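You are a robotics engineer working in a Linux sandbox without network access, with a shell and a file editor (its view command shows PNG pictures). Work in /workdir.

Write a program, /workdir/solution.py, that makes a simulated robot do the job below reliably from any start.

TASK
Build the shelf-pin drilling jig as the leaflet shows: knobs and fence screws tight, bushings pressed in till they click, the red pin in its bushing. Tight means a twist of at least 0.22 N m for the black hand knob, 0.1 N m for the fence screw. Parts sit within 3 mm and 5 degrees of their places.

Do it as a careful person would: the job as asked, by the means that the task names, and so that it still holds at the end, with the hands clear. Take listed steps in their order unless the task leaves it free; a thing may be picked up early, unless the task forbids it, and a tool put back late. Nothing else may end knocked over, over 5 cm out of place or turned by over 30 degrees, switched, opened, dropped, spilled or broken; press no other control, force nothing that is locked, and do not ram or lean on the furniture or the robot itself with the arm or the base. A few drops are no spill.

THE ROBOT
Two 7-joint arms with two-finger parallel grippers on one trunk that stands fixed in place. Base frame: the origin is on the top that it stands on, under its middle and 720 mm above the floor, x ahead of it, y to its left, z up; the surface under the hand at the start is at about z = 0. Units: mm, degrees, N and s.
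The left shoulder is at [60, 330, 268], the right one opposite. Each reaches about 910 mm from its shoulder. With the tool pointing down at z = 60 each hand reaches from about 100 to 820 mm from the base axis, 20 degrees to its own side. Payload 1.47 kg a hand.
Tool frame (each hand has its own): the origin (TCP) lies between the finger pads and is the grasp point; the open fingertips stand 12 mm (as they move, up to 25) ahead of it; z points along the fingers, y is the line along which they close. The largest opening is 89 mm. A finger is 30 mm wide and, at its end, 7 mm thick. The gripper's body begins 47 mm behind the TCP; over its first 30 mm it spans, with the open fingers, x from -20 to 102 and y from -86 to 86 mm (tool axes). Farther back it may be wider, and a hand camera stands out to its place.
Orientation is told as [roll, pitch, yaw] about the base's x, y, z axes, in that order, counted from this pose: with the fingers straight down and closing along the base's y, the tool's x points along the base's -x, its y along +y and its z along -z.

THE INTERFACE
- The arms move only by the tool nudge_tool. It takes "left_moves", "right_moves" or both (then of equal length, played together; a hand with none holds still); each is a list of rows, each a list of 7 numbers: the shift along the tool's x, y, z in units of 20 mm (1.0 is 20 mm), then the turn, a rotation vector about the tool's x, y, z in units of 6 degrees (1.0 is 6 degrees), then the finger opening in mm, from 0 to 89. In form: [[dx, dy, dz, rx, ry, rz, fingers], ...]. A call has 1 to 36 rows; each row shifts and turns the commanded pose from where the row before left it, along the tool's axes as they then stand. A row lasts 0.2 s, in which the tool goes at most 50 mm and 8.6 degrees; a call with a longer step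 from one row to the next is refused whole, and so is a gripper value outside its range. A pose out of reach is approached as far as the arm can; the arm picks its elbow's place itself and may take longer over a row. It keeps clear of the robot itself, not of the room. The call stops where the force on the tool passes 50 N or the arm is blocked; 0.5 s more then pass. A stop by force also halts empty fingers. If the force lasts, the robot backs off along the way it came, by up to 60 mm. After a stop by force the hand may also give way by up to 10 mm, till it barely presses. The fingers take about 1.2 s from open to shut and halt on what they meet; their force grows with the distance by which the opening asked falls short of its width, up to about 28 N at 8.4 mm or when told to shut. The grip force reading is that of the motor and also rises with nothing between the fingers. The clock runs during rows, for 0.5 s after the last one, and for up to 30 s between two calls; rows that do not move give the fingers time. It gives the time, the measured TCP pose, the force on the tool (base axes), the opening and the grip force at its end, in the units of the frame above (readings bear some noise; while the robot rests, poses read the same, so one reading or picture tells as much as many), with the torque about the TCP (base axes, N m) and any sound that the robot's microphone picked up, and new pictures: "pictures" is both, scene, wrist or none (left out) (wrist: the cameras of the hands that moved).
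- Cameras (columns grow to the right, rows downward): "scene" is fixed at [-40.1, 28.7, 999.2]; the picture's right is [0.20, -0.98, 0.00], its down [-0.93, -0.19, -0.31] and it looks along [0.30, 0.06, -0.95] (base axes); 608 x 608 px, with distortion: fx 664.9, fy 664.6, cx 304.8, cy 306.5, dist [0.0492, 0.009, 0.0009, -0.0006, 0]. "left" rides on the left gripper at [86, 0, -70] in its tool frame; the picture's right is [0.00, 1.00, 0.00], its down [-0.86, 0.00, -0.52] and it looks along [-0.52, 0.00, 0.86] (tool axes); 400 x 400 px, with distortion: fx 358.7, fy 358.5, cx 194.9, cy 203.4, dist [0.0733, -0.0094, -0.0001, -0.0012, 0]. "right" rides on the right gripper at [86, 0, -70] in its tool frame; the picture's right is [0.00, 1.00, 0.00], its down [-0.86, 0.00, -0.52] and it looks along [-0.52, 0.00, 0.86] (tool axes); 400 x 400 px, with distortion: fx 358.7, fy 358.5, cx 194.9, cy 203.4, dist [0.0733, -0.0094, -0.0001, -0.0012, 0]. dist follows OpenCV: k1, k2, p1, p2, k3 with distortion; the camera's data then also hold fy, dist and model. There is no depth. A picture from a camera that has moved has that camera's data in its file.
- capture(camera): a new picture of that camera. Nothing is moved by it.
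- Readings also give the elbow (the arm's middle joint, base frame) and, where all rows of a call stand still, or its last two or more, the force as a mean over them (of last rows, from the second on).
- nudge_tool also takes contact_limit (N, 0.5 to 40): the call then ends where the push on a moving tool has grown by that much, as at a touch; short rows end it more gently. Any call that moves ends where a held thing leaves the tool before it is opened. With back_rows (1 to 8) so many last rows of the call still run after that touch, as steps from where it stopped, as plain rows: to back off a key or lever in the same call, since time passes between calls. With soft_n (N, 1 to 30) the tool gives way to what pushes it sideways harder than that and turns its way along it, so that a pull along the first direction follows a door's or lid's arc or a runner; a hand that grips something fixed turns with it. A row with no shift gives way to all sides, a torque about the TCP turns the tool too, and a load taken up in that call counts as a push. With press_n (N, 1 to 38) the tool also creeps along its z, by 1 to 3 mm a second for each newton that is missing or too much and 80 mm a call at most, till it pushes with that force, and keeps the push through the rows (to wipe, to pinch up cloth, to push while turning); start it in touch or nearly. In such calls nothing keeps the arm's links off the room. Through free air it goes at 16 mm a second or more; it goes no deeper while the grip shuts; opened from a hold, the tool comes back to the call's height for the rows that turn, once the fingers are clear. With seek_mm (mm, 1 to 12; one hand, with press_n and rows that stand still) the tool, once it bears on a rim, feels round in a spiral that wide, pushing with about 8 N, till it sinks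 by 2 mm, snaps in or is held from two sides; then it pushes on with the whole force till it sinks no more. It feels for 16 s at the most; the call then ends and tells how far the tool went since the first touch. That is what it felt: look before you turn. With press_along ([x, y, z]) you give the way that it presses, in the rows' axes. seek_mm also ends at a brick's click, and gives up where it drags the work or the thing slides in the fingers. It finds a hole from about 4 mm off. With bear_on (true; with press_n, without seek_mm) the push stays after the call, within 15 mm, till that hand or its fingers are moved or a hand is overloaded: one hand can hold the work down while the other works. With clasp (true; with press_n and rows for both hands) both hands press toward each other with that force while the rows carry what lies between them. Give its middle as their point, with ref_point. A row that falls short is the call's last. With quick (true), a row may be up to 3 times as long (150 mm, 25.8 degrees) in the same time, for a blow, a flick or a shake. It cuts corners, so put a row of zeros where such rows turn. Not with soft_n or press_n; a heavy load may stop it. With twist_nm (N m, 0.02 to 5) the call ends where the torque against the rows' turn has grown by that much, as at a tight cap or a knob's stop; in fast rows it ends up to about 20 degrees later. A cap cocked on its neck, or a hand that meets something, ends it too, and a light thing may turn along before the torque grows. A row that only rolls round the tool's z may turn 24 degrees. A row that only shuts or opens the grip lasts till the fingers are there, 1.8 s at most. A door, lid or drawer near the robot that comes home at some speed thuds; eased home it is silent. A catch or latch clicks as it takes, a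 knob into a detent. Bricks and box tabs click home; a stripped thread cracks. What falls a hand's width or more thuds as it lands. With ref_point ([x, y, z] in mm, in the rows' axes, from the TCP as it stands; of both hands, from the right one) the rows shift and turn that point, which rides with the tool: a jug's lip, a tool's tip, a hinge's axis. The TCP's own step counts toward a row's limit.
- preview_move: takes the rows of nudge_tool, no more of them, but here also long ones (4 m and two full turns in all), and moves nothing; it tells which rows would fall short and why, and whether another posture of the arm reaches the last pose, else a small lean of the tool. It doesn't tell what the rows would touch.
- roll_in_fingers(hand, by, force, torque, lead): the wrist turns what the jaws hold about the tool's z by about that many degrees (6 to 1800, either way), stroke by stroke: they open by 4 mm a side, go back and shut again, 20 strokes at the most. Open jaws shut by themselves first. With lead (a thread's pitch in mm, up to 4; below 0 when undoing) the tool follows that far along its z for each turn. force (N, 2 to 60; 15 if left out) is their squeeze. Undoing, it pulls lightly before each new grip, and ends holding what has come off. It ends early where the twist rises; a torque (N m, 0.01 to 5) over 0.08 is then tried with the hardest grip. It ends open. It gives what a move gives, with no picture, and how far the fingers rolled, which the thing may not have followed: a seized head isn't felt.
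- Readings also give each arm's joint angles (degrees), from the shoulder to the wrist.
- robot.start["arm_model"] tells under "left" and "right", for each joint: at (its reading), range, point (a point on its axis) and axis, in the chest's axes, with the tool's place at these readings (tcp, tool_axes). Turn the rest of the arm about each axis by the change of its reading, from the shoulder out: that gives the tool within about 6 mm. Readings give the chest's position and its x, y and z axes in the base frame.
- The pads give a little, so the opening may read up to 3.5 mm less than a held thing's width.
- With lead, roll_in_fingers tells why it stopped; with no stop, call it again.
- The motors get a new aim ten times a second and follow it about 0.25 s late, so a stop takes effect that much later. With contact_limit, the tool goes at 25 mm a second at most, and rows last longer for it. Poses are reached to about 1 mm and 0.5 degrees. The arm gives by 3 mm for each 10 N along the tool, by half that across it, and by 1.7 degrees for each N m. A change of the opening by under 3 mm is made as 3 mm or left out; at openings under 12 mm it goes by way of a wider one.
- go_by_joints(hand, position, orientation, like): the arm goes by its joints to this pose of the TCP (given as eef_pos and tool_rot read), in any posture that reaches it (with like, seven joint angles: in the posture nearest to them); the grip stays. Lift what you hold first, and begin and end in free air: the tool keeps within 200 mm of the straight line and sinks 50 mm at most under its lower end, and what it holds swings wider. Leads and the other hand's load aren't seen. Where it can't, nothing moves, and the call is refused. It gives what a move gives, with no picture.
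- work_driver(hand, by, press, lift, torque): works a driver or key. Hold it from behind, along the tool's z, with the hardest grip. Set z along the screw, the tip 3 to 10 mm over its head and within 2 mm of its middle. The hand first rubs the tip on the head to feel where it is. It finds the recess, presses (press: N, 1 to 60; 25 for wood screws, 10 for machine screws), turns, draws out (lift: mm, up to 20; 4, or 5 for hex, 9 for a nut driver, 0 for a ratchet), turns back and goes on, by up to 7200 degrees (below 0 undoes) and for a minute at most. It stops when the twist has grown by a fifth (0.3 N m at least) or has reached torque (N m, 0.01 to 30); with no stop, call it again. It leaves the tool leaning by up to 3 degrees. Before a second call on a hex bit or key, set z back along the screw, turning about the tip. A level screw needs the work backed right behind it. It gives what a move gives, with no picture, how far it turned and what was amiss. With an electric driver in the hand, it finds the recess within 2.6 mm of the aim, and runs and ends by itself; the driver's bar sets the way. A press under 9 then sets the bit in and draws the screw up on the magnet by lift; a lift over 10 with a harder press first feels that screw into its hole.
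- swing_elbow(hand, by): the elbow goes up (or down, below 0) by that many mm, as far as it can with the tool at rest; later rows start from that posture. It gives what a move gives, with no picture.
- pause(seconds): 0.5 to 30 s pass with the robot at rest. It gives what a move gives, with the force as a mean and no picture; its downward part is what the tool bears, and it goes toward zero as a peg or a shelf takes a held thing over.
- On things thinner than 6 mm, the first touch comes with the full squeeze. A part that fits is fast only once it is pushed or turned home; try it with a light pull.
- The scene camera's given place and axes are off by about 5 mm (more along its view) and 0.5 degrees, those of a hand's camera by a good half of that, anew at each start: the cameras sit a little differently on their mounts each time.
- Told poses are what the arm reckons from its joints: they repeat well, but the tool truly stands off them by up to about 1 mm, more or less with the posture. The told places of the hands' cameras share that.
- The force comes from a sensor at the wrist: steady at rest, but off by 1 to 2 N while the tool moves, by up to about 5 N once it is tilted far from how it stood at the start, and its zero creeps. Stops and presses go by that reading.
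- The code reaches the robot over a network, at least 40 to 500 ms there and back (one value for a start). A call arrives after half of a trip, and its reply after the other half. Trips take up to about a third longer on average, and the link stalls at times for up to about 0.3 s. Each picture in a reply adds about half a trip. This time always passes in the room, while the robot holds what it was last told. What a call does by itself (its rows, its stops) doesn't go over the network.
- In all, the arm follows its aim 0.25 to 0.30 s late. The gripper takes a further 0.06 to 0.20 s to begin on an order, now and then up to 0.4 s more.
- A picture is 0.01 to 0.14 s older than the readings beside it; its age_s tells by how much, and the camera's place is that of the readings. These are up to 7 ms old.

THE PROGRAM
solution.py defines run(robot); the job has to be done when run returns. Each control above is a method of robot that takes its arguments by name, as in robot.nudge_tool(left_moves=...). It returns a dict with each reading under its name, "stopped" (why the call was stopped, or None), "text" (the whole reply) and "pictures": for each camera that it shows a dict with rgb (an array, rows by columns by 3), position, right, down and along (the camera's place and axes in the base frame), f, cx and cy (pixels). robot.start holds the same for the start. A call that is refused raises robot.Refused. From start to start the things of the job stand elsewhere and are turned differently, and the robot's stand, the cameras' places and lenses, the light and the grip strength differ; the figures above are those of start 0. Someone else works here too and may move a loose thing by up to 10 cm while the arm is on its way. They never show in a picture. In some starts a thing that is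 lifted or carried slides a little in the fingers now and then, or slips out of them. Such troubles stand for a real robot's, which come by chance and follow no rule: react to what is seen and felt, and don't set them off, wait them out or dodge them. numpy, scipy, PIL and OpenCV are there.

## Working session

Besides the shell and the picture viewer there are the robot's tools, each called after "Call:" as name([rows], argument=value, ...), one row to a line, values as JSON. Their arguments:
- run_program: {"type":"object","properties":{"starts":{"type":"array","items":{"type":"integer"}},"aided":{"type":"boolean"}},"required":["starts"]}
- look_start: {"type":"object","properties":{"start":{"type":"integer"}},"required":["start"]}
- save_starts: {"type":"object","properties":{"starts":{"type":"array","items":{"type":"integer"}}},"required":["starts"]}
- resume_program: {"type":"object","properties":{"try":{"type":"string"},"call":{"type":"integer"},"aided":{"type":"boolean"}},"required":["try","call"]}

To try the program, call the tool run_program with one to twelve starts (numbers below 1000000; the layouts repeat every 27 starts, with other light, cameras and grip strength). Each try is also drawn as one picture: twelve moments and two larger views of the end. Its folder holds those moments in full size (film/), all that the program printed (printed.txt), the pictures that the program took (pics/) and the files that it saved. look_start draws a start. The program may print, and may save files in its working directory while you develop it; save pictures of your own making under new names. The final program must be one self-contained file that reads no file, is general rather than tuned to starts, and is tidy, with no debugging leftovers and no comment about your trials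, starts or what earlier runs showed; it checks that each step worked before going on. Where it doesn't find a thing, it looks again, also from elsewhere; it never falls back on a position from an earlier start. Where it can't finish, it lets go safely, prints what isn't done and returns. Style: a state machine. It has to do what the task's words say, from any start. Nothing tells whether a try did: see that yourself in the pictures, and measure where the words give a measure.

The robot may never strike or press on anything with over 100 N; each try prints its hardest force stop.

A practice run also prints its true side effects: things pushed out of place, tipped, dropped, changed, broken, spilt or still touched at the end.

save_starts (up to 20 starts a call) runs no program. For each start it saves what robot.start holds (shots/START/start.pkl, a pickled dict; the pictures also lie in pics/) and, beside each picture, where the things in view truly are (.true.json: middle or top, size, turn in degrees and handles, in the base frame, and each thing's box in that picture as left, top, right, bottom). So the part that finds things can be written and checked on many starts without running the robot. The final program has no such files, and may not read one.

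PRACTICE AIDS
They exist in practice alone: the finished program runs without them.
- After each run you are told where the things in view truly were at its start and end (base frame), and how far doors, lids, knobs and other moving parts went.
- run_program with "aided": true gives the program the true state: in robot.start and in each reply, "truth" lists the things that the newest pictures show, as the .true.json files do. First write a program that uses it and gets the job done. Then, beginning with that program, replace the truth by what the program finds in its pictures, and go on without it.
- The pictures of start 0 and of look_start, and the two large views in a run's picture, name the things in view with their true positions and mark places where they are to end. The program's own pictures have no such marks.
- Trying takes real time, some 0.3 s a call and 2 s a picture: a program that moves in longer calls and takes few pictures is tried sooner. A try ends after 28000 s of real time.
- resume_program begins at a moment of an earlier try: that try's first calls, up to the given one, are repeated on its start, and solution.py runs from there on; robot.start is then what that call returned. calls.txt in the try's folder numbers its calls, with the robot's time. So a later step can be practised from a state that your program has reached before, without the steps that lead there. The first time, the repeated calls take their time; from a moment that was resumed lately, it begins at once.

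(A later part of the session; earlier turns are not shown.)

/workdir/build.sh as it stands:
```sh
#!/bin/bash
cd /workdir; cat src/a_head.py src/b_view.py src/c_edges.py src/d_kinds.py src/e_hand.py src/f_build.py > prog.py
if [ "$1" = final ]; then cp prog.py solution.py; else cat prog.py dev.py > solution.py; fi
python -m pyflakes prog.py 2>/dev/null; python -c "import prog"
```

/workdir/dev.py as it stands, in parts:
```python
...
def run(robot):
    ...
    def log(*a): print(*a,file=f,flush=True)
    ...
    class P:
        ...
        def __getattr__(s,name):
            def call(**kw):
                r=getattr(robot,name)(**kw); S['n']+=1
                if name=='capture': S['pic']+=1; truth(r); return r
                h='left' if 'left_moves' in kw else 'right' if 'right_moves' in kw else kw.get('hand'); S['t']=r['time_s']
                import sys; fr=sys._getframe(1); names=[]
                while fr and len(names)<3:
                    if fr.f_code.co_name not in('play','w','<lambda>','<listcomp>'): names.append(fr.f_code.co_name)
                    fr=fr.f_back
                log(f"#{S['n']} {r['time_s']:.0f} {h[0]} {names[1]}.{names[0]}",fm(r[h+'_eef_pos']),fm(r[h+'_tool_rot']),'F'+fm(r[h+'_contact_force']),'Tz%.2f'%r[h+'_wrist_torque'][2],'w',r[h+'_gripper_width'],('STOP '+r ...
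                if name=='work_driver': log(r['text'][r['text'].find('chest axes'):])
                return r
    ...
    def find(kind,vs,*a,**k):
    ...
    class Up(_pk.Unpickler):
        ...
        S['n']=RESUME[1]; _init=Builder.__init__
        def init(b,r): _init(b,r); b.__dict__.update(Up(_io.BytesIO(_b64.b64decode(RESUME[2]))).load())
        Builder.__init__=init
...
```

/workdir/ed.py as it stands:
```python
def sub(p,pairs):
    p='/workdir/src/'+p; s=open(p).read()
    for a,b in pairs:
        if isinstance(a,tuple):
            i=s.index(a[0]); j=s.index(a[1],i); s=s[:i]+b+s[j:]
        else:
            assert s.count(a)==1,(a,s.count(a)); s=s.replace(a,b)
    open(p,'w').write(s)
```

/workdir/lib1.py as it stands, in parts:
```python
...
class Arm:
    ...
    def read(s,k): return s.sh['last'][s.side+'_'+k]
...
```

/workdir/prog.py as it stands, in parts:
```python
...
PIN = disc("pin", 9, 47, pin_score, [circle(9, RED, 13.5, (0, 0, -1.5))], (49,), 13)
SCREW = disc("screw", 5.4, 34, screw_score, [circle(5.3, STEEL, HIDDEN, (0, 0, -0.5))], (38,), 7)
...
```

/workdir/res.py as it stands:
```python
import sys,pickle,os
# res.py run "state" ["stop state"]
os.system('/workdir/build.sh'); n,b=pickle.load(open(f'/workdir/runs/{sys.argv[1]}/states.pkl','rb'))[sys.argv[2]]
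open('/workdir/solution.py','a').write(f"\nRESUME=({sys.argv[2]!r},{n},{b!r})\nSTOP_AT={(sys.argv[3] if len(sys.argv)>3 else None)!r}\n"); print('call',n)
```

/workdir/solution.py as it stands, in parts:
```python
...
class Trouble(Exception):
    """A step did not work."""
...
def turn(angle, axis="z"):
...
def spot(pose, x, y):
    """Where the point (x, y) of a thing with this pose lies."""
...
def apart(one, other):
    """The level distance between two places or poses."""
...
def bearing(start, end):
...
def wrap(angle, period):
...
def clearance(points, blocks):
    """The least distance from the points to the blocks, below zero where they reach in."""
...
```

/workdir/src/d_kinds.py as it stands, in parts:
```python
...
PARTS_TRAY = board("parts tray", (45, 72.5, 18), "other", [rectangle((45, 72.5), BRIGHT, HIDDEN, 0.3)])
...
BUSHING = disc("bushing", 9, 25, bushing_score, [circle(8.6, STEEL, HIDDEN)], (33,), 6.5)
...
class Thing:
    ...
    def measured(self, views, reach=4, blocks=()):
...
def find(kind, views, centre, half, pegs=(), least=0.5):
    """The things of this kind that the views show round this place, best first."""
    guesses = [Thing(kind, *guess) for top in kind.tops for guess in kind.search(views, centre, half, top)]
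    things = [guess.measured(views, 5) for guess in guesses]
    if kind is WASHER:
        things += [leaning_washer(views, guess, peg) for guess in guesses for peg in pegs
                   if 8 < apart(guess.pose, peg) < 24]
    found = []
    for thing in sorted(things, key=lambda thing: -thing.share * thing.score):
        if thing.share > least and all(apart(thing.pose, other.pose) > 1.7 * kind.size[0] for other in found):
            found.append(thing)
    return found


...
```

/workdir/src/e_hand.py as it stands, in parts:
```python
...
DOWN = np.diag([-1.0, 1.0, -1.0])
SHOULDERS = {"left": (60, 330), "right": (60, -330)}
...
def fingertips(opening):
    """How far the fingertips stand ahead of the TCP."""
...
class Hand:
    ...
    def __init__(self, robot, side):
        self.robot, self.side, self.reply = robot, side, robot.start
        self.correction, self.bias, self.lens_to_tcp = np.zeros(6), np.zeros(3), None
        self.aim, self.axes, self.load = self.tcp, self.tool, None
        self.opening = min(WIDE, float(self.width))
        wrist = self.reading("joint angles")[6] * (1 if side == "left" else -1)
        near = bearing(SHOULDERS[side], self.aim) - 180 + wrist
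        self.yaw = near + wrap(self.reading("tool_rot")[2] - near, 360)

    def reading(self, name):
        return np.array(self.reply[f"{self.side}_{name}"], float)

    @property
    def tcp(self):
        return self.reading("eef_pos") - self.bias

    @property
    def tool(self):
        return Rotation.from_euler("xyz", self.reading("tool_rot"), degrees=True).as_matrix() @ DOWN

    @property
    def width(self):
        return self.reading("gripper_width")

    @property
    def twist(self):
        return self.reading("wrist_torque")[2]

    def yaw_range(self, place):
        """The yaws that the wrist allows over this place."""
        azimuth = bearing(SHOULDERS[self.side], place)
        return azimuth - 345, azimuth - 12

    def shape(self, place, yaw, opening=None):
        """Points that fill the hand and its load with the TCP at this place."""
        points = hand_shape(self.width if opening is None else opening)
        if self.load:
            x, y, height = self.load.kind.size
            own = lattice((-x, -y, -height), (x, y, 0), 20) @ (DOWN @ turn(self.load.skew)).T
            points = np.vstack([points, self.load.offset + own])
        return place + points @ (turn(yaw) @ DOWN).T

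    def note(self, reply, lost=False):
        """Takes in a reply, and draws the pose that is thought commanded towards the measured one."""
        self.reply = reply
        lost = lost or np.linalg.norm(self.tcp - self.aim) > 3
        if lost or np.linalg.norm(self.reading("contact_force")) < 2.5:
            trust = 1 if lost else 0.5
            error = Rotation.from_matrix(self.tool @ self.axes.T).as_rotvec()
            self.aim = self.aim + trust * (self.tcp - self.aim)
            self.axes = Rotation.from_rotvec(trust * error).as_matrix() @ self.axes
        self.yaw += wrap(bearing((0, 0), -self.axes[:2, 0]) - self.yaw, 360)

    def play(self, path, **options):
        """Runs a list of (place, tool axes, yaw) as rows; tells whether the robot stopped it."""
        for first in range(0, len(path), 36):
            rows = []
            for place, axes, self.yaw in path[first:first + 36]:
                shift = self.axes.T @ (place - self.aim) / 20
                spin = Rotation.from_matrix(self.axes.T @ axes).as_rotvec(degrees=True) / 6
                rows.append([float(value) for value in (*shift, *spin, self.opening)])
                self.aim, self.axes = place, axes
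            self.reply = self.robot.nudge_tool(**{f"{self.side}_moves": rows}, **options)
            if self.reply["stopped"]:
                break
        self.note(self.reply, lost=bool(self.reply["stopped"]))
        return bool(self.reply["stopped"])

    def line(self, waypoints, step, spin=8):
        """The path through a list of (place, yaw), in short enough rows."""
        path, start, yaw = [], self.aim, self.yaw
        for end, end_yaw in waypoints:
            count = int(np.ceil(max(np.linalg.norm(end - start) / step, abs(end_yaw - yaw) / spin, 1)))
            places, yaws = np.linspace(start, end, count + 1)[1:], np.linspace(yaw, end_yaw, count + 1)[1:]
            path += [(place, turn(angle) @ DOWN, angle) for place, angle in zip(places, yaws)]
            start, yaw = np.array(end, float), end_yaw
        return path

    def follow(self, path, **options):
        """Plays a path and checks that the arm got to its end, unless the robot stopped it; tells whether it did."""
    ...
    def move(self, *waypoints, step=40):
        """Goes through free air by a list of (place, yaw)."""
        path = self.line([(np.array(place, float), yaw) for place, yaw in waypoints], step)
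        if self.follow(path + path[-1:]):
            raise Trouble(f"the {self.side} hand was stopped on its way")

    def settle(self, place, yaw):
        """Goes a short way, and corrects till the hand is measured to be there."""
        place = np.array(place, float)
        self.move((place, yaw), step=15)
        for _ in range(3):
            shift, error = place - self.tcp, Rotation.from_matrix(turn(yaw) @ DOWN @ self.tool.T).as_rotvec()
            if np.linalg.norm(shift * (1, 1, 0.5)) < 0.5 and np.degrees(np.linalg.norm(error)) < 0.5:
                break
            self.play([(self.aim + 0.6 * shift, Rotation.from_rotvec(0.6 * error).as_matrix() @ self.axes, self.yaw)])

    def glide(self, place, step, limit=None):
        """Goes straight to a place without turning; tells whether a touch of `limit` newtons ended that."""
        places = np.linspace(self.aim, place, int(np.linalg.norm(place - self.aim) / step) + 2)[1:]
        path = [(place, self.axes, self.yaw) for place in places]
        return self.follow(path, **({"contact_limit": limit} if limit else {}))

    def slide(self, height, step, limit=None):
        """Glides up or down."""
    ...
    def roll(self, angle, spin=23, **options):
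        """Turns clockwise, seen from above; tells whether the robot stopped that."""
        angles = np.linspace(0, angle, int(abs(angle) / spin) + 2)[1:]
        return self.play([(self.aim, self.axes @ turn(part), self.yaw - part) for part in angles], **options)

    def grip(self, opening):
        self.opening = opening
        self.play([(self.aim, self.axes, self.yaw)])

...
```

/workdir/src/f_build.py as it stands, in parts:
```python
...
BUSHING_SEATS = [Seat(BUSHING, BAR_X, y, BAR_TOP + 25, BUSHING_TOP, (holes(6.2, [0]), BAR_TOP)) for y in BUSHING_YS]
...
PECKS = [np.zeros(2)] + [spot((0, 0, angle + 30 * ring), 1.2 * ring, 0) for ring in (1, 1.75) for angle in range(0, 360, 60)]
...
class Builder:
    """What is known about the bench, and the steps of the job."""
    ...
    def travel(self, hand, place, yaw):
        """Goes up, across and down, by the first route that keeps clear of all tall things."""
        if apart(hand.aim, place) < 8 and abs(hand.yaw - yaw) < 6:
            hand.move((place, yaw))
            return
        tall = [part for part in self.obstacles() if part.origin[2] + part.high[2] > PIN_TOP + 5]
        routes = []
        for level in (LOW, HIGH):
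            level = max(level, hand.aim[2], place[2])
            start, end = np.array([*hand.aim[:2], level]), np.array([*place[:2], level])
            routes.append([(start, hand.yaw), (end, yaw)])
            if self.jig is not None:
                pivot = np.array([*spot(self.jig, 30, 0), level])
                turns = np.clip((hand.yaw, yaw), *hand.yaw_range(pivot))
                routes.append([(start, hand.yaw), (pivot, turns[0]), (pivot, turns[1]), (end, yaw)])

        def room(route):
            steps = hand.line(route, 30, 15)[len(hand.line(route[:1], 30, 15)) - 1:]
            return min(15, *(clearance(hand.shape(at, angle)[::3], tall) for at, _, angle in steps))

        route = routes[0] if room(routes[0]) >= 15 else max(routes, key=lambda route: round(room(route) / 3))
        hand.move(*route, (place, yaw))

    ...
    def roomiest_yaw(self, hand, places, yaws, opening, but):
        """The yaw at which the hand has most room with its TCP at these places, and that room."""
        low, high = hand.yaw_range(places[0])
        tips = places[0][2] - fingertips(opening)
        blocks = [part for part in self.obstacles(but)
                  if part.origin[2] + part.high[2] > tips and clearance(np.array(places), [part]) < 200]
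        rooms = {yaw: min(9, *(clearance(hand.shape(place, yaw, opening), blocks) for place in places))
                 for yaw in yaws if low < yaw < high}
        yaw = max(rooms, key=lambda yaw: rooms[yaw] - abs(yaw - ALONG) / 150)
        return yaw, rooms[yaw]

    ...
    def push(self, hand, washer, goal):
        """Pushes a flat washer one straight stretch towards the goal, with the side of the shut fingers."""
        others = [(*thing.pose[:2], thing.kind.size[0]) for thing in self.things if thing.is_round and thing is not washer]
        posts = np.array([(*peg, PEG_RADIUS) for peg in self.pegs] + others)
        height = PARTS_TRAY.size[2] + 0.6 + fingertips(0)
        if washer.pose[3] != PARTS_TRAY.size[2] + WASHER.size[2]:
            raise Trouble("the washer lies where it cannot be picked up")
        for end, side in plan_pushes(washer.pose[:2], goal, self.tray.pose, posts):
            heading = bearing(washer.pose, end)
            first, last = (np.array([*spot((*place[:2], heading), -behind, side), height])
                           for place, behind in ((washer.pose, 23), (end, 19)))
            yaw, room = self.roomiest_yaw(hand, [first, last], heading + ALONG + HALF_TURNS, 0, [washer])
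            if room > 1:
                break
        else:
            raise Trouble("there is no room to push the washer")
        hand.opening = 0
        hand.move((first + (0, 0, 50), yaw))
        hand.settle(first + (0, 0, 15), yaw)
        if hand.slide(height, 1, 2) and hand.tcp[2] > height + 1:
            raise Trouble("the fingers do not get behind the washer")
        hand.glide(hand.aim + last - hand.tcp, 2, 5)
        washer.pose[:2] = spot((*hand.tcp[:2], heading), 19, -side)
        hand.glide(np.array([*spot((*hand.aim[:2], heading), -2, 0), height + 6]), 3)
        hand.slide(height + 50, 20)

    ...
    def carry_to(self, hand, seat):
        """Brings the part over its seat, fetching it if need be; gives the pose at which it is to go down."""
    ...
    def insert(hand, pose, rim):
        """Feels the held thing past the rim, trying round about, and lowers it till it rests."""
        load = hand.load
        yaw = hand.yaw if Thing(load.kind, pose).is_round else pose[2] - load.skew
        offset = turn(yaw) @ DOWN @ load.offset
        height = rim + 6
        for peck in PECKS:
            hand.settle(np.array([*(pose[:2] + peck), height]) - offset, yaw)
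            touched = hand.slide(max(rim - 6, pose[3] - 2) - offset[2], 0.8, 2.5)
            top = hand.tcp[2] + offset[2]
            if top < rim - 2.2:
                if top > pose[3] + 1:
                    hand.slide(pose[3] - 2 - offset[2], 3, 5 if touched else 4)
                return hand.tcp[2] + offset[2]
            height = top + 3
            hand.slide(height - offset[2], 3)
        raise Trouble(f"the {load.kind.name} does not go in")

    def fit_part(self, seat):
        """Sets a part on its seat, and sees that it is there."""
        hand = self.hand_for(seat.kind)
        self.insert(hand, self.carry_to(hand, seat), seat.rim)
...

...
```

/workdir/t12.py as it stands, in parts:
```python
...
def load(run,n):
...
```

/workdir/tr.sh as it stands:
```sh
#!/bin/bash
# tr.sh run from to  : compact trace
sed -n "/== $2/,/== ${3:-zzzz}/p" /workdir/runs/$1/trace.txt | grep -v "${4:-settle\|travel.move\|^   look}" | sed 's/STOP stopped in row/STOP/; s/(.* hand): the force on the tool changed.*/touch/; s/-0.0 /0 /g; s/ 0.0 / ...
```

```bash
cd /workdir && grep -n "^== \|^!!" runs/028_start31/trace.txt | tail -4; L=$(grep -n "^== press in bushing 2" runs/028_start31/trace.txt | tail -1 | cut -d: -f1); tail -n +$L runs/028_start31/trace.txt | grep -v "^   look" | sed 's/STOP stopped in row/STOP/; s/(.* hand): the force on the tool changed.*/touch/' | cut -c1-120 | head -50
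```

```text
638:== press in bushing 2 call 479 t 879.7
650:!! press in bushing 2 OutOfReach('the left hand did not get to its place')
671:== press in bushing 2 call 504 t 927.0
738:!! press in bushing 2 Trouble('the bushing does not go in')
== press in bushing 2 call 504 t 927.0
#505 940 r move.follow [203.6 266.4 161.2] [-0.1 0.0 -89.7] F[0.1 0.1 -0.6] Tz-0.02 w 29.2  
#507 941 r move.follow [203.3 266.3 108.9] [-0.1 0.0 -90.2] F[0.2 -0.1 -0.7] Tz-0.02 w 29.2  
   find bushing [90, 91] [204.9 265.4 0.0 33.0] 0.89*1.00
#509 943 r move.follow [204.3 265.5 68.6] [-0.1 0.0 -90.2] F[0.1 0.0 -0.6] Tz-0.02 w 29.2  
#510 945 r glide.follow [204.0 266.0 52.0] [-0.1 0.0 -90.2] F[0.1 0.2 -0.8] Tz-0.02 w 29.2  
#511 947 r take.grip [204.1 266.2 52.5] [-0.1 0.0 -90.2] F[0.2 0.2 0.0] Tz-0.03 w 18.0  
#512 949 r glide.follow [204.4 265.7 77.9] [0.0 0.0 -90.1] F[0.3 0.0 -0.9] Tz-0.03 w 18.0  
#513 952 r move.follow [196.1 -35.0 159.3] [0.2 0.2 -89.6] F[0.3 0.2 -0.8] Tz-0.02 w 18.0  
      T drill bushing [196.0, -36.0, 128.0] -89.0 1
   fit sight_jig [92] [219.63 11.58 -0.02 18.00] d [1.08 -1.55 -0.34] 0.97
   fit bushing/carry_to [92] [197.08 -36.29 0.40 139.80] d [-0.00 -0.63 0.00] 1.00
   fit carry_to [92] [197.94 -37.30 -0.02 56.00] d [0.33 -0.88 0.00] 1.00
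#515 954 r move.follow [197.9 -37.1 106.3] [0.2 0.2 -89.6] F[0.3 0.2 -0.9] Tz-0.02 w 18.0  
#516 955 r insert.settle [197.2 -36.2 106.2] [0.2 0.2 -89.6] F[0.1 0.0 -0.8] Tz-0.02 w 18.0  
#517 958 r glide.follow [197.6 -36.1 98.6] [-0.3 0.0 -89.6] F[-0.1 0.3 -0.3] Tz-0.02 w 18.0 STOP 12 touch
#518 959 r glide.follow [197.6 -36.2 101.9] [-0.3 0.0 -89.6] F[0.3 0.1 -0.8] Tz-0.03 w 18.0  
#519 960 r move.follow [198.5 -35.9 101.6] [0.2 0.2 -89.6] F[0.2 -0.1 -1.0] Tz-0.03 w 18.0  
#520 961 r glide.follow [198.4 -35.9 99.6] [0.2 0.2 -89.6] F[-0.2 0.2 -0.5] Tz-0.03 w 18.0 STOP 5 touch
#521 962 r glide.follow [198.2 -36.0 102.4] [0.2 0.2 -89.6] F[0.2 -0.1 -1.1] Tz-0.03 w 18.0  
#522 963 r move.follow [197.7 -35.6 102.7] [0.0 -0.3 -89.6] F[0.3 0.0 -0.8] Tz-0.03 w 18.0  
#523 964 r insert.settle [197.4 -34.7 102.7] [0.0 -0.3 -89.6] F[0.3 0.2 -0.9] Tz-0.03 w 18.0  
#524 965 r insert.settle [197.3 -35.3 102.9] [-0.2 0.1 -89.6] F[0.4 0.1 -1.0] Tz-0.03 w 18.0  
#525 967 r glide.follow [197.6 -35.4 98.7] [-0.2 0.1 -89.6] F[0.3 0.1 -0.8] Tz-0.03 w 18.0 STOP 8 touch
#526 968 r glide.follow [197.2 -35.6 101.8] [-0.2 0.1 -89.6] F[0.4 0.1 -1.1] Tz-0.03 w 18.0  
#527 969 r move.follow [196.2 -36.0 101.6] [0.5 -0.1 -89.6] F[0.4 0.1 -0.9] Tz-0.03 w 18.0  
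#528 970 r insert.settle [196.3 -36.0 102.6] [-0.2 0.1 -89.6] F[0.2 0.1 -0.9] Tz-0.03 w 18.0  
#529 972 r glide.follow [196.5 -35.6 99.1] [-0.2 0.1 -89.6] F[0.8 0.2 -0.2] Tz-0.03 w 18.0 STOP 6 touch
#530 973 r glide.follow [196.4 -35.8 101.9] [-0.2 0.1 -89.6] F[0.3 0.2 -0.9] Tz-0.03 w 18.0  
#531 974 r move.follow [195.8 -37.2 102.1] [-0.2 0.1 -89.6] F[0.1 0.1 -0.9] Tz-0.02 w 18.0  
#532 976 r glide.follow [196.2 -36.6 99.1] [-0.1 0.2 -89.7] F[0.6 0.1 -0.6] Tz-0.02 w 18.0 STOP 6 touch
#533 977 r glide.follow [196.0 -37.5 102.3] [0.1 -0.3 -89.7] F[0.3 0.1 -1.2] Tz-0.04 w 18.0  
#534 978 r move.follow [197.5 -37.7 102.1] [0.1 -0.3 -89.7] F[0.1 0.1 -0.8] Tz-0.03 w 18.0  
#535 980 r glide.follow [197.5 -37.7 100.3] [0.1 -0.3 -89.7] F[0.2 0.0 -0.3] Tz-0.03 w 18.0 STOP 6 touch
#536 981 r glide.follow [197.3 -37.9 103.3] [0.1 -0.2 -89.7] F[0.1 0.0 -0.8] Tz-0.03 w 18.0  
#537 982 r move.follow [197.7 -36.9 103.1] [-0.1 0.2 -89.7] F[0.2 0.0 -1.0] Tz-0.02 w 18.0  
#538 983 r insert.settle [197.8 -36.8 103.2] [-0.1 0.2 -89.7] F[0.1 0.1 -1.0] Tz-0.03 w 18.0  
#539 984 r insert.settle [198.1 -37.6 103.0] [-0.1 0.2 -89.7] F[0.1 -0.1 -0.9] Tz-0.03 w 18.0  
#540 984 r insert.settle [199.2 -37.0 103.7] [0.1 -0.3 -89.6] F[0.1 0.0 -0.9] Tz-0.03 w 18.0  
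#541 986 r glide.follow [198.8 -37.2 100.3] [0.1 -0.3 -89.6] F[0.2 0.0 -0.3] Tz-0.03 w 18.0 STOP 7 touch
#542 988 r glide.follow [198.7 -37.5 102.9] [0.1 -0.3 -89.6] F[0.2 0.1 -1.0] Tz-0.03 w 18.0  
#543 988 r move.follow [198.9 -34.5 102.7] [-0.1 0.2 -89.6] F[0.2 0.1 -0.8] Tz-0.03 w 18.0  
#544 989 r insert.settle [199.1 -34.5 103.9] [-0.1 0.2 -89.6] F[0.1 0.1 -0.9] Tz-0.03 w 18.0  
#545 990 r insert.settle [198.1 -34.6 103.8] [0.1 -0.3 -89.6] F[0.2 0.0 -1.0] Tz-0.03 w 18.0  
#546 991 r insert.settle [198.8 -36.0 103.4] [-0.1 0.2 -89.6] F[0.5 -0.1 -0.8] Tz-0.03 w 18.0  
#547 993 r glide.follow [198.1 -34.9 99.0] [-0.1 0.2 -89.6] F[-0.1 0.3 -0.7] Tz-0.02 w 18.0 STOP 8 touch
#548 994 r glide.follow [198.3 -35.0 102.1] [-0.1 0.2 -89.6] F[0.1 0.1 -0.9] Tz-0.02 w 18.0  
#549 996 r move.follow [196.8 -34.4 101.8] [0.1 -0.3 -89.6] F[0.2 0.1 -1.0] Tz-0.03 w 18.0  
#550 998 r glide.follow [196.8 -34.6 98.5] [0.1 -0.3 -89.6] F[0.3 -0.3 -0.8] Tz-0.02 w 18.0 STOP 7 touch
#551 999 r glide.follow [196.7 -35.0 101.8] [0.1 -0.2 -89.6] F[0.3 -0.1 -1.2] Tz-0.03 w 18.0  
```

```bash
cd /workdir && cat > e1.py <<'E'
from ed import sub
sub('d_kinds.py',[("things = [guess.measured(views, 5) for guess in guesses]","things = [guess.measured(views, reach) for guess in guesses for reach in (2, 5)]")])
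sub('e_hand.py',[
("""        wrist = self.reading("joint angles")[6] * (1 if side == "left" else -1)
        near = bearing(SHOULDERS[side], self.aim) - 180 + wrist
        self.yaw = near + wrap(self.reading("tool_rot")[2] - near, 360)
""",""),
("""    def yaw_range(self, place):""",'''    @property
    def yaw(self):
        """The yaw that is thought commanded, with as many whole turns as the wrist has made."""
        wrist = self.reading("joint angles")[6] * (1 if self.side == "left" else -1)
        near = bearing(SHOULDERS[self.side], self.tcp) - 180 + wrist
        return near + wrap(bearing((0, 0), -self.axes[:2, 0]) - near, 360)

    def reaches(self, place):
        """Whether the arm stretches as far as this place."""
        return np.hypot(apart(place, SHOULDERS[self.side]), place[2] - 32) < 700

    def yaw_range(self, place):'''),
(("        lost = lost or np.linalg.norm(self.tcp - self.aim) > 3","    def play("),
"""        error = Rotation.from_matrix(self.tool @ self.axes.T).as_rotvec()
        lost = lost or np.linalg.norm(self.tcp - self.aim) > 3 or np.degrees(np.linalg.norm(error)) > 4
        if lost or np.linalg.norm(self.reading("contact_force")) < 2.5:
            trust = 1 if lost else 0.5
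            self.aim = self.aim + trust * (self.tcp - self.aim)
            self.axes = Rotation.from_rotvec(trust * error).as_matrix() @ self.axes

"""),
("(place, tool axes, yaw) as rows","(place, tool axes) as rows"),
("for place, axes, self.yaw in path","for place, axes in path"),
("path += [(place, turn(angle) @ DOWN, angle) for","path += [(place, turn(angle) @ DOWN) for"),
("as_matrix() @ self.axes, self.yaw)])","as_matrix() @ self.axes)])"),
("""        path = [(place, self.axes, self.yaw) for place in places]
        return self.follow(path, **""","""        return self.follow([(place, self.axes) for place in places], **"""),
("[(self.aim, self.axes @ turn(part), self.yaw - part) for","[(self.aim, self.axes @ turn(part)) for"),
("self.play([(self.aim, self.axes, self.yaw)])","self.play([(self.aim, self.axes)])"),
("    def shape(self, place, yaw, opening=None):","    def shape(self, place, axes, opening=None):"),
("return place + points @ (turn(yaw) @ DOWN).T","return place + points @ axes.T"),
])
sub('f_build.py',[
(("            level = max(level, hand.aim[2], place[2])","        route = routes[0] if"),
'''            first, last = max(level, hand.aim[2]), max(level, place[2])
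            routes.append([((*hand.aim[:2], max(first, last)), hand.yaw), ((*place[:2], max(first, last)), yaw)])
            if self.jig is not None:
                pivot = spot(self.jig, 30, 0)
                turns = np.clip((hand.yaw, yaw), *hand.yaw_range(pivot))
                routes.append([((*hand.aim[:2], first), hand.yaw), ((*pivot, first), turns[0]),
                               ((*pivot, last), turns[1]), ((*place[:2], last), yaw)])
        routes = [route for route in routes if all(hand.reaches(at) for at, _ in route)] or routes

        def room(route):
            steps = hand.line(route, 30, 15)[len(hand.line(route[:1], 30, 15)) - 1:]
            return min(15, *(clearance(hand.shape(*step)[::3], tall) for step in steps))

'''),
("hand.shape(place, yaw, opening)","hand.shape(place, turn(yaw) @ DOWN, opening)"),
("height = PARTS_TRAY.size[2] + 0.6 + fingertips(0)","height = PARTS_TRAY.size[2] + fingertips(0)"),
("""        if hand.slide(height, 1, 2) and hand.tcp[2] > height + 1:
            raise Trouble("the fingers do not get behind the washer")
        hand.glide(hand.aim + last - hand.tcp, 2, 5)
""","""        hand.slide(height - 3, 1, 2)
        if hand.tcp[2] > height + 1.5:
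            raise Trouble("the fingers do not get behind the washer")
        hand.glide(hand.aim + (*(last - hand.tcp)[:2], -0.4), 2, 8)
"""),
])
sub('e_hand.py',[("""        for end, end_yaw in waypoints:
""","""        for end, end_yaw in waypoints:
            end = np.array(end, float)
"""),("start, yaw = np.array(end, float), end_yaw","start, yaw = end, end_yaw"),
("self.line([(np.array(place, float), yaw) for place, yaw in waypoints], step)","self.line(waypoints, step)")])
E
python e1.py
python - <<'E'
s=open('/workdir/dev.py').read()
s=s.replace("not in('play','w','<lambda>','<listcomp>')","not in('play','w','<lambda>','<listcomp>','follow','glide')")
s=s.replace("('STOP '+r['stopped'][:150]) if r['stopped'] else '',r.get('heard',''))","r.get('heard',''),('STOP '+r['stopped'][:150]) if r['stopped'] else '')")
s=s.replace("if name=='work_driver': log(r['text'][r['text'].find('chest axes'):])","""known=('time_s','stopped','text','pictures','truth','heard','chest position','chest axes')
                extra={k:v for k,v in r.items() if k not in known and not k.startswith(('left_','right_'))}
                if extra: log('      X',extra)
                if name=='work_driver' or (kw.get('twist_nm') and not r['stopped'] and r['time_s']-S.get('t0',0)<2.5): log(r['text'][:200],'...',r['text'][r['text'].find('chest axes'):])
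                S['t0']=r['time_s']""")
s=s.replace("b.__dict__.update(Up(_io.BytesIO(_b64.b64decode(RESUME[2]))).load())","b.__dict__.update(Up(_io.BytesIO(_b64.b64decode(RESUME[2]))).load())")
open('/workdir/dev.py','w').write(s)
E
cat > x1.py <<'E'

_states0=Builder.states
def _exp(b):
    seat=BUSHING_SEATS[1]; hand=b.right
    b.things.sort(key=lambda t:(t.kind is not BUSHING, apart(t.pose,(204,315))))
    pose=b.carry_to(hand,seat); offset=turn(hand.yaw)@DOWN@hand.load.offset; yaw=hand.yaw; rim=seat.rim
    def go(d): hand.settle(np.array([*(pose[:2]+d),rim+4])-offset,yaw)
    def rep(tag,d):
        print(tag,d,'at',np.round(hand.tcp[:2]+offset[:2]-pose[:2],1),'depth %.1f'%(rim-hand.tcp[2]-offset[2]),hand.reading('contact_force'),hand.reply['time_s'],(hand.reply['stopped'] or '')[:40]); hand.slide(rim+4-offset[2],3)
    def down(step,**k):
        P=np.linspace(hand.aim,[*hand.aim[:2],rim-7-offset[2]],int(11/step)+1)[1:]; hand.play([(p,hand.axes) for p in P],**k)
    D=[(0,0),(1,0),(0,1),(-1,0),(0,-1),(1.5,1.5)]
    for d in D: go(d); down(0.8,contact_limit=2.5); rep('2.5',d)
    for d in D: go(d); down(0.8,contact_limit=10); rep('10',d)
    pose=b.carry_to(hand,seat)
    for d in D: go(d); down(0.8,contact_limit=10,soft_n=1); rep('soft',d)
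    pose=b.carry_to(hand,seat)
    for d in D:
        go(d); down(0.8,contact_limit=2.5); t=hand.reply['time_s']
        hand.note(b.robot.nudge_tool(right_moves=[[0,0,0,0,0,0,0]]*2,press_n=6,seek_mm=3),lost=True); print(hand.reply['text'][:150],hand.reply['text'][-200:] if d==(1,0) else ''); rep('seek %.0f'%t,d)
    b.carry_to(hand,seat)
    raise SystemExit
Builder.fit_bushing=lambda b,seat:_exp(b)
E
python res.py 028_start31 "press in bushing 2"; cat x1.py >> solution.py; sed -i 's/settle\\|travel.move/settle\\|travel.move/' tr.sh
```

```text
call 423
```

Call:
resume_program(try="028_start31", call=423, aided=true)

```text
start 31: the program ran to its end; ended at 965 s after 119 calls; force stops 0; side effects: sj bush0 is still touched; picture: runs/029_start31/film.png
truly, at the start (base frame, mm): jig base middle [220.0, 10.0, 37.0], turned -90.0 degrees; guide bar middle [332.0, -21.0, 9.0], turned -95.0 degrees; jig fence middle [397.0, 8.0, 10.0], turned -86.0 degrees; jig spacer middle [308.0, 206.0, 10.0], turned -101.0 degrees; fender washer middle [204.0, -215.0, 29.0], turned -90.0 degrees; jig spacer middle [309.0, 282.0, 10.0], turned -89.0 degrees; fender washer middle [204.0, -274.0, 29.0], turned -89.0 degrees; index pin middle [256.0, -295.0, 26.0], turned -90.0 degrees; drill bushing middle [204.0, 315.0, 21.0], turned -90.0 degrees; drill bushing middle [204.0, 265.0, 21.0], turned -90.0 degrees; drill bushing middle [204.0, 215.0, 21.0], turned -90.0 degrees; drill bushing middle [256.0, 315.0, 21.0], turned -90.0 degrees; drill bushing middle [256.0, 265.0, 21.0], turned -90.0 degrees; drill bushing middle [256.0, 215.0, 21.0], turned -90.0 degrees; black hand knob middle [406.0, 203.0, 11.0], turned -104.0 degrees; fence screw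 middle [256.0, -195.0, 21.0], turned -90.0 degrees
truly, at the end (base frame, mm): jig base middle [217.0, 8.0, 37.0], turned -90.0 degrees; guide bar middle [196.0, 8.0, 47.0], turned -90.0 degrees; jig fence middle [397.0, 8.0, 10.0], turned -86.0 degrees; jig spacer middle [194.0, -117.0, 28.0], turned -18.0 degrees; index pin middle [256.0, -295.0, 26.0], turned -90.0 degrees; drill bushing middle [195.0, -38.0, 130.0], turned -91.0 degrees; drill bushing middle [204.0, 265.0, 21.0], turned -90.0 degrees; drill bushing middle [204.0, 215.0, 21.0], turned -90.0 degrees; drill bushing middle [195.0, -72.0, 53.0], turned -90.0 degrees; drill bushing middle [256.0, 265.0, 21.0], turned -90.0 degrees; drill bushing middle [256.0, 215.0, 21.0], turned -90.0 degrees; black hand knob middle [196.0, 134.0, 69.0], turned -145.0 degrees; fence screw middle [256.0, -195.0, 21.0], turned -90.0 degrees; black hand knob middle [194.0, -116.0, 69.0], turned -85.0 degrees; fence screw middle [256.0, -245.0, 21.0], turned -90.0 degrees; orange electric screwdriver middle [358.0, -250.0, 159.0], turned -65.0 degrees
opped in row 13 (right hand): the forc
10 (0, -1) at [-0.3 -0.8] depth 6.6 [-0.1  1.  -0.5] 854.3 
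10 (1.5, 1.5) at [1.6 1.8] depth 0.5 [ 0.1 -0.7  0.5] 859.5 stopped in row 11 (right hand): the forc
soft (0, 0) at [-0.2 -0.2] depth 2.4 [ 0.5 -1.1 -0.7] 868.5 stopped in row 13 (right hand): the forc
soft (1, 0) at [ 0.4 -0. ] depth 2.1 [-0.4  0.  -0.4] 875.3 stopped in row 12 (right hand): the forc
soft (0, 1) at [-0.1 -0. ] depth 7.8 [ 0.8  0.3 -0.6] 880.8 
soft (-1, 0) at [-0.7 -0. ] depth 1.9 [ 0.4 -0.2 -0.2] 887.0 stopped in row 12 (right hand): the forc
soft (0, -1) at [-0.1 -0.5] depth 7.1 [ 0.4  0.4 -0.8] 892.3 
soft (1.5, 1.5) at [1.2 1.5] depth 0.3 [ 0.3  0.  -0.5] 899.1 stopped in row 11 (right hand): the forc
time_s: 909.7
left_eef_pos: [296.0, 540.2, 318.5]
left_tool_rot: [-0.2, 0.1, -90.0]
left_contact_force: [-0.2, 0.1, -0.2]
left_mean force: [-0.19, 0.1 
seek 906 (0, 0) at [0.  0.1] depth 15.1 [ 0.  -0.3  0.4] 909.7 stopped in row 2 (right hand): it sank a
time_s: 918.8
left_eef_pos: [296.0, 540.2, 318.5]
left_tool_rot: [-0.2, 0.1, -90.0]
left_contact_force: [-0.2, 0.1, -0.3]
left_mean force: [-0.17, 0.0 .0, 267.9]
chest axes: [[1.0, 0.0, 0.0], [0.0, 1.0, 0.0], [0.0, 0.0, 1.0]]
stopped in row 2 (right hand): it sank and bears again, or is held from two sides; the commanded pose is now the measured one
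seek 915 (1, 0) at [ 0.2 -0.2] depth 15.1 [0.  0.  0.4] 918.8 stopped in row 2 (right hand): it sank a
time_s: 927.7
left_eef_pos: [296.0, 540.2, 318.5]
left_tool_rot: [-0.2, 0.1, -90.0]
left_contact_force: [-0.2, 0.2, -0.4]
left_mean force: [-0.14, 0.1 
seek 924 (0, 1) at [-0.1  0.1] depth 15.3 [0.3 0.2 0.2] 927.7 stopped in row 2 (right hand): it sank a
time_s: 938.4
left_eef_pos: [296.0, 540.2, 318.5]
left_tool_rot: [-0.2, 0.1, -90.0]
left_contact_force: [-0.1, 0.2, -0.3]
left_mean force: [-0.16, 0.1 
seek 934 (-1, 0) at [-0.8 -0.6] depth 15.5 [-0.2  0.1  0.3] 938.4 stopped in row 2 (right hand): it sank a
time_s: 948.5
left_eef_pos: [296.0, 540.2, 318.5]
left_tool_rot: [-0.2, 0.1, -90.0]
left_contact_force: [-0.2, 0.1, -0.4]
left_mean force: [-0.18, 0.1 
seek 945 (0, -1) at [-0.6 -1. ] depth 15.3 [-0.1 -0.1  0.1] 948.5 stopped in row 2 (right hand): it sank a
time_s: 961.2
left_eef_pos: [296.0, 540.2, 318.5]
left_tool_rot: [-0.2, 0.1, -90.0]
left_contact_force: [-0.2, 0.1, -0.3]
left_mean force: [-0.2, 0.16 
seek 956 (1.5, 1.5) at [-0.6 -1. ] depth 15.6 [ 0.1 -0.2 -0.1] 961.2 stopped in row 2 (right hand): it sank a
calls 542 t 964.5 cpu 1
```

```bash
cd /workdir && head -13 runs/029_start31/printed.txt | cut -c1-80; cat > e1.py <<'E'
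from ed import sub
sub('e_hand.py',[("""    def grip(self, opening):""",'''    def seek(self):
        """Feels round for a hole with the held thing, and pushes it in."""
        rows = [[0, 0, 0, 0, 0, 0, self.opening]] * 2
        self.note(self.robot.nudge_tool(**{f"{self.side}_moves": rows}, press_n=6, seek_mm=3), lost=True)

    def grip(self, opening):''')])
sub('f_build.py',[
(("        height = rim + 6\n","    def fit_part("),
'''        is_plug = load.kind in (BUSHING, PIN, SCREW)
        height = rim + 10
        for peck in PECKS[:2] if is_plug else PECKS:
            hand.settle(np.array([*(pose[:2] + peck), height]) - offset, yaw)
            if hand.slide(max(rim - 6, pose[3] - 2) - offset[2], 0.8, 2.5) and is_plug:
                hand.seek()
            if pose[3] + 1.8 < hand.tcp[2] + offset[2] < rim - 2.2:
                hand.slide(pose[3] - 2 - offset[2], 3, 5)
            top = hand.tcp[2] + offset[2]
            if top < max(rim - 5, pose[3] + 1.8):
                return top
            height = max(top, rim) + 3
            hand.slide(height - offset[2], 3)
        raise Trouble(f"the {load.kind.name} does not go in")

'''),
])
E
python e1.py; python res.py 028_start31 "press in bushing 2"
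```

```text
2.5 (0, 0) at [0.1 0.6] depth 6.7 [ 0.3  0.1 -0.7] 798.1 
2.5 (1, 0) at [1.  0.7] depth 1.3 [ 0.   0.  -0.2] 804.3 stopped in row 9 (right
2.5 (0, 1) at [0.1 1.1] depth 1.8 [ 0.2  0.  -0.3] 811.2 stopped in row 9 (right
2.5 (-1, 0) at [-0.1  0.3] depth 2.1 [ 0.3  0.7 -0.4] 815.7 stopped in row 9 (ri
2.5 (0, -1) at [ 0.2 -0.3] depth 1.3 [ 0.3  0.6 -0.3] 820.4 stopped in row 9 (ri
2.5 (1.5, 1.5) at [1.2 1.3] depth 1.3 [-0.3  0.  -0.3] 824.8 stopped in row 9 (r
10 (0, 0) at [0.5 0.1] depth 6.1 [-1.2  1.8 -0.2] 832.6 
10 (1, 0) at [0.6 0.3] depth 1.9 [-0.3 -0.3 -0.2] 838.7 stopped in row 11 (right
10 (0, 1) at [0.3 0.3] depth 1.5 [ 0.2 -0.1 -0.8] 843.6 stopped in row 11 (right
10 (-1, 0) at [-0.6  0.9] depth 1.3 [ 0.6 -0.3  0. ] 849.1 stopped in row 13 (ri
10 (0, -1) at [-0.3 -0.8] depth 6.6 [-0.1  1.  -0.5] 854.3 
10 (1.5, 1.5) at [1.6 1.8] depth 0.5 [ 0.1 -0.7  0.5] 859.5 stopped in row 11 (r
soft (0, 0) at [-0.2 -0.2] depth 2.4 [ 0.5 -1.1 -0.7] 868.5 stopped in row 13 (r
call 423
```

Call:
resume_program(try="028_start31", call=423, aided=true)

```text
start 31: the program ran to its end; ended at 1360 s after 312 calls; force stops 0; side effects: none; picture: runs/030_start31/film.png
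truly, at the start (base frame, mm): jig base middle [220.0, 10.0, 37.0], turned -90.0 degrees; guide bar middle [332.0, -21.0, 9.0], turned -95.0 degrees; jig fence middle [397.0, 8.0, 10.0], turned -86.0 degrees; jig spacer middle [308.0, 206.0, 10.0], turned -101.0 degrees; fender washer middle [204.0, -215.0, 29.0], turned -90.0 degrees; jig spacer middle [309.0, 282.0, 10.0], turned -89.0 degrees; fender washer middle [204.0, -274.0, 29.0], turned -89.0 degrees; index pin middle [256.0, -295.0, 26.0], turned -90.0 degrees; drill bushing middle [204.0, 315.0, 21.0], turned -90.0 degrees; drill bushing middle [204.0, 265.0, 21.0], turned -90.0 degrees; drill bushing middle [204.0, 215.0, 21.0], turned -90.0 degrees; drill bushing middle [256.0, 315.0, 21.0], turned -90.0 degrees; drill bushing middle [256.0, 265.0, 21.0], turned -90.0 degrees; drill bushing middle [256.0, 215.0, 21.0], turned -90.0 degrees; black hand knob middle [406.0, 203.0, 11.0], turned -104.0 degrees; fence screw middle [256.0, -195.0, 21.0], turned -90.0 degrees
truly, at the end (base frame, mm): jig base middle [223.0, 11.0, 37.0], turned -91.0 degrees; guide bar middle [201.0, 11.0, 47.0], turned -91.0 degrees; jig fence middle [248.0, 10.0, 24.0], turned -91.0 degrees; index pin middle [202.0, 91.0, 59.0], turned -91.0 degrees; drill bushing middle [201.0, -37.0, 53.0], turned -78.0 degrees; drill bushing middle [202.0, 91.0, 53.0], turned -91.0 degrees; drill bushing middle [201.0, 27.0, 53.0], turned -93.0 degrees; drill bushing middle [200.0, -69.0, 53.0], turned -91.0 degrees; drill bushing middle [201.0, -5.0, 53.0], turned -91.0 degrees; drill bushing middle [202.0, 59.0, 53.0], turned -91.0 degrees; black hand knob middle [202.0, 137.0, 69.0], turned -145.0 degrees; fence screw middle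 [249.0, 81.0, 21.0], turned -160.0 degrees; black hand knob middle [199.0, -114.0, 69.0], turned -85.0 degrees; fence screw middle [247.0, -59.0, 21.0], turned -163.0 degrees; padauk strip middle [236.0, 568.0, 16.0], turned -91.0 degrees; maple strip middle [230.0, 520.0, 16.0], turned -91.0 degrees
truly, parts that move: orange electric screwdriver direction bar slides from -5 (shut) to 5 (open) mm: 5 at the start, 5 to 5 on the way, 5 at the end; orange electric screwdriver shaft turns from 0 (shut) to 360 (open) degrees: -0 at the start, -0 to -0 on the way, -0 at the end
fit fence 1: the fence does not go in
The jig is built.
calls 735 t 1359.8 cpu 4
```

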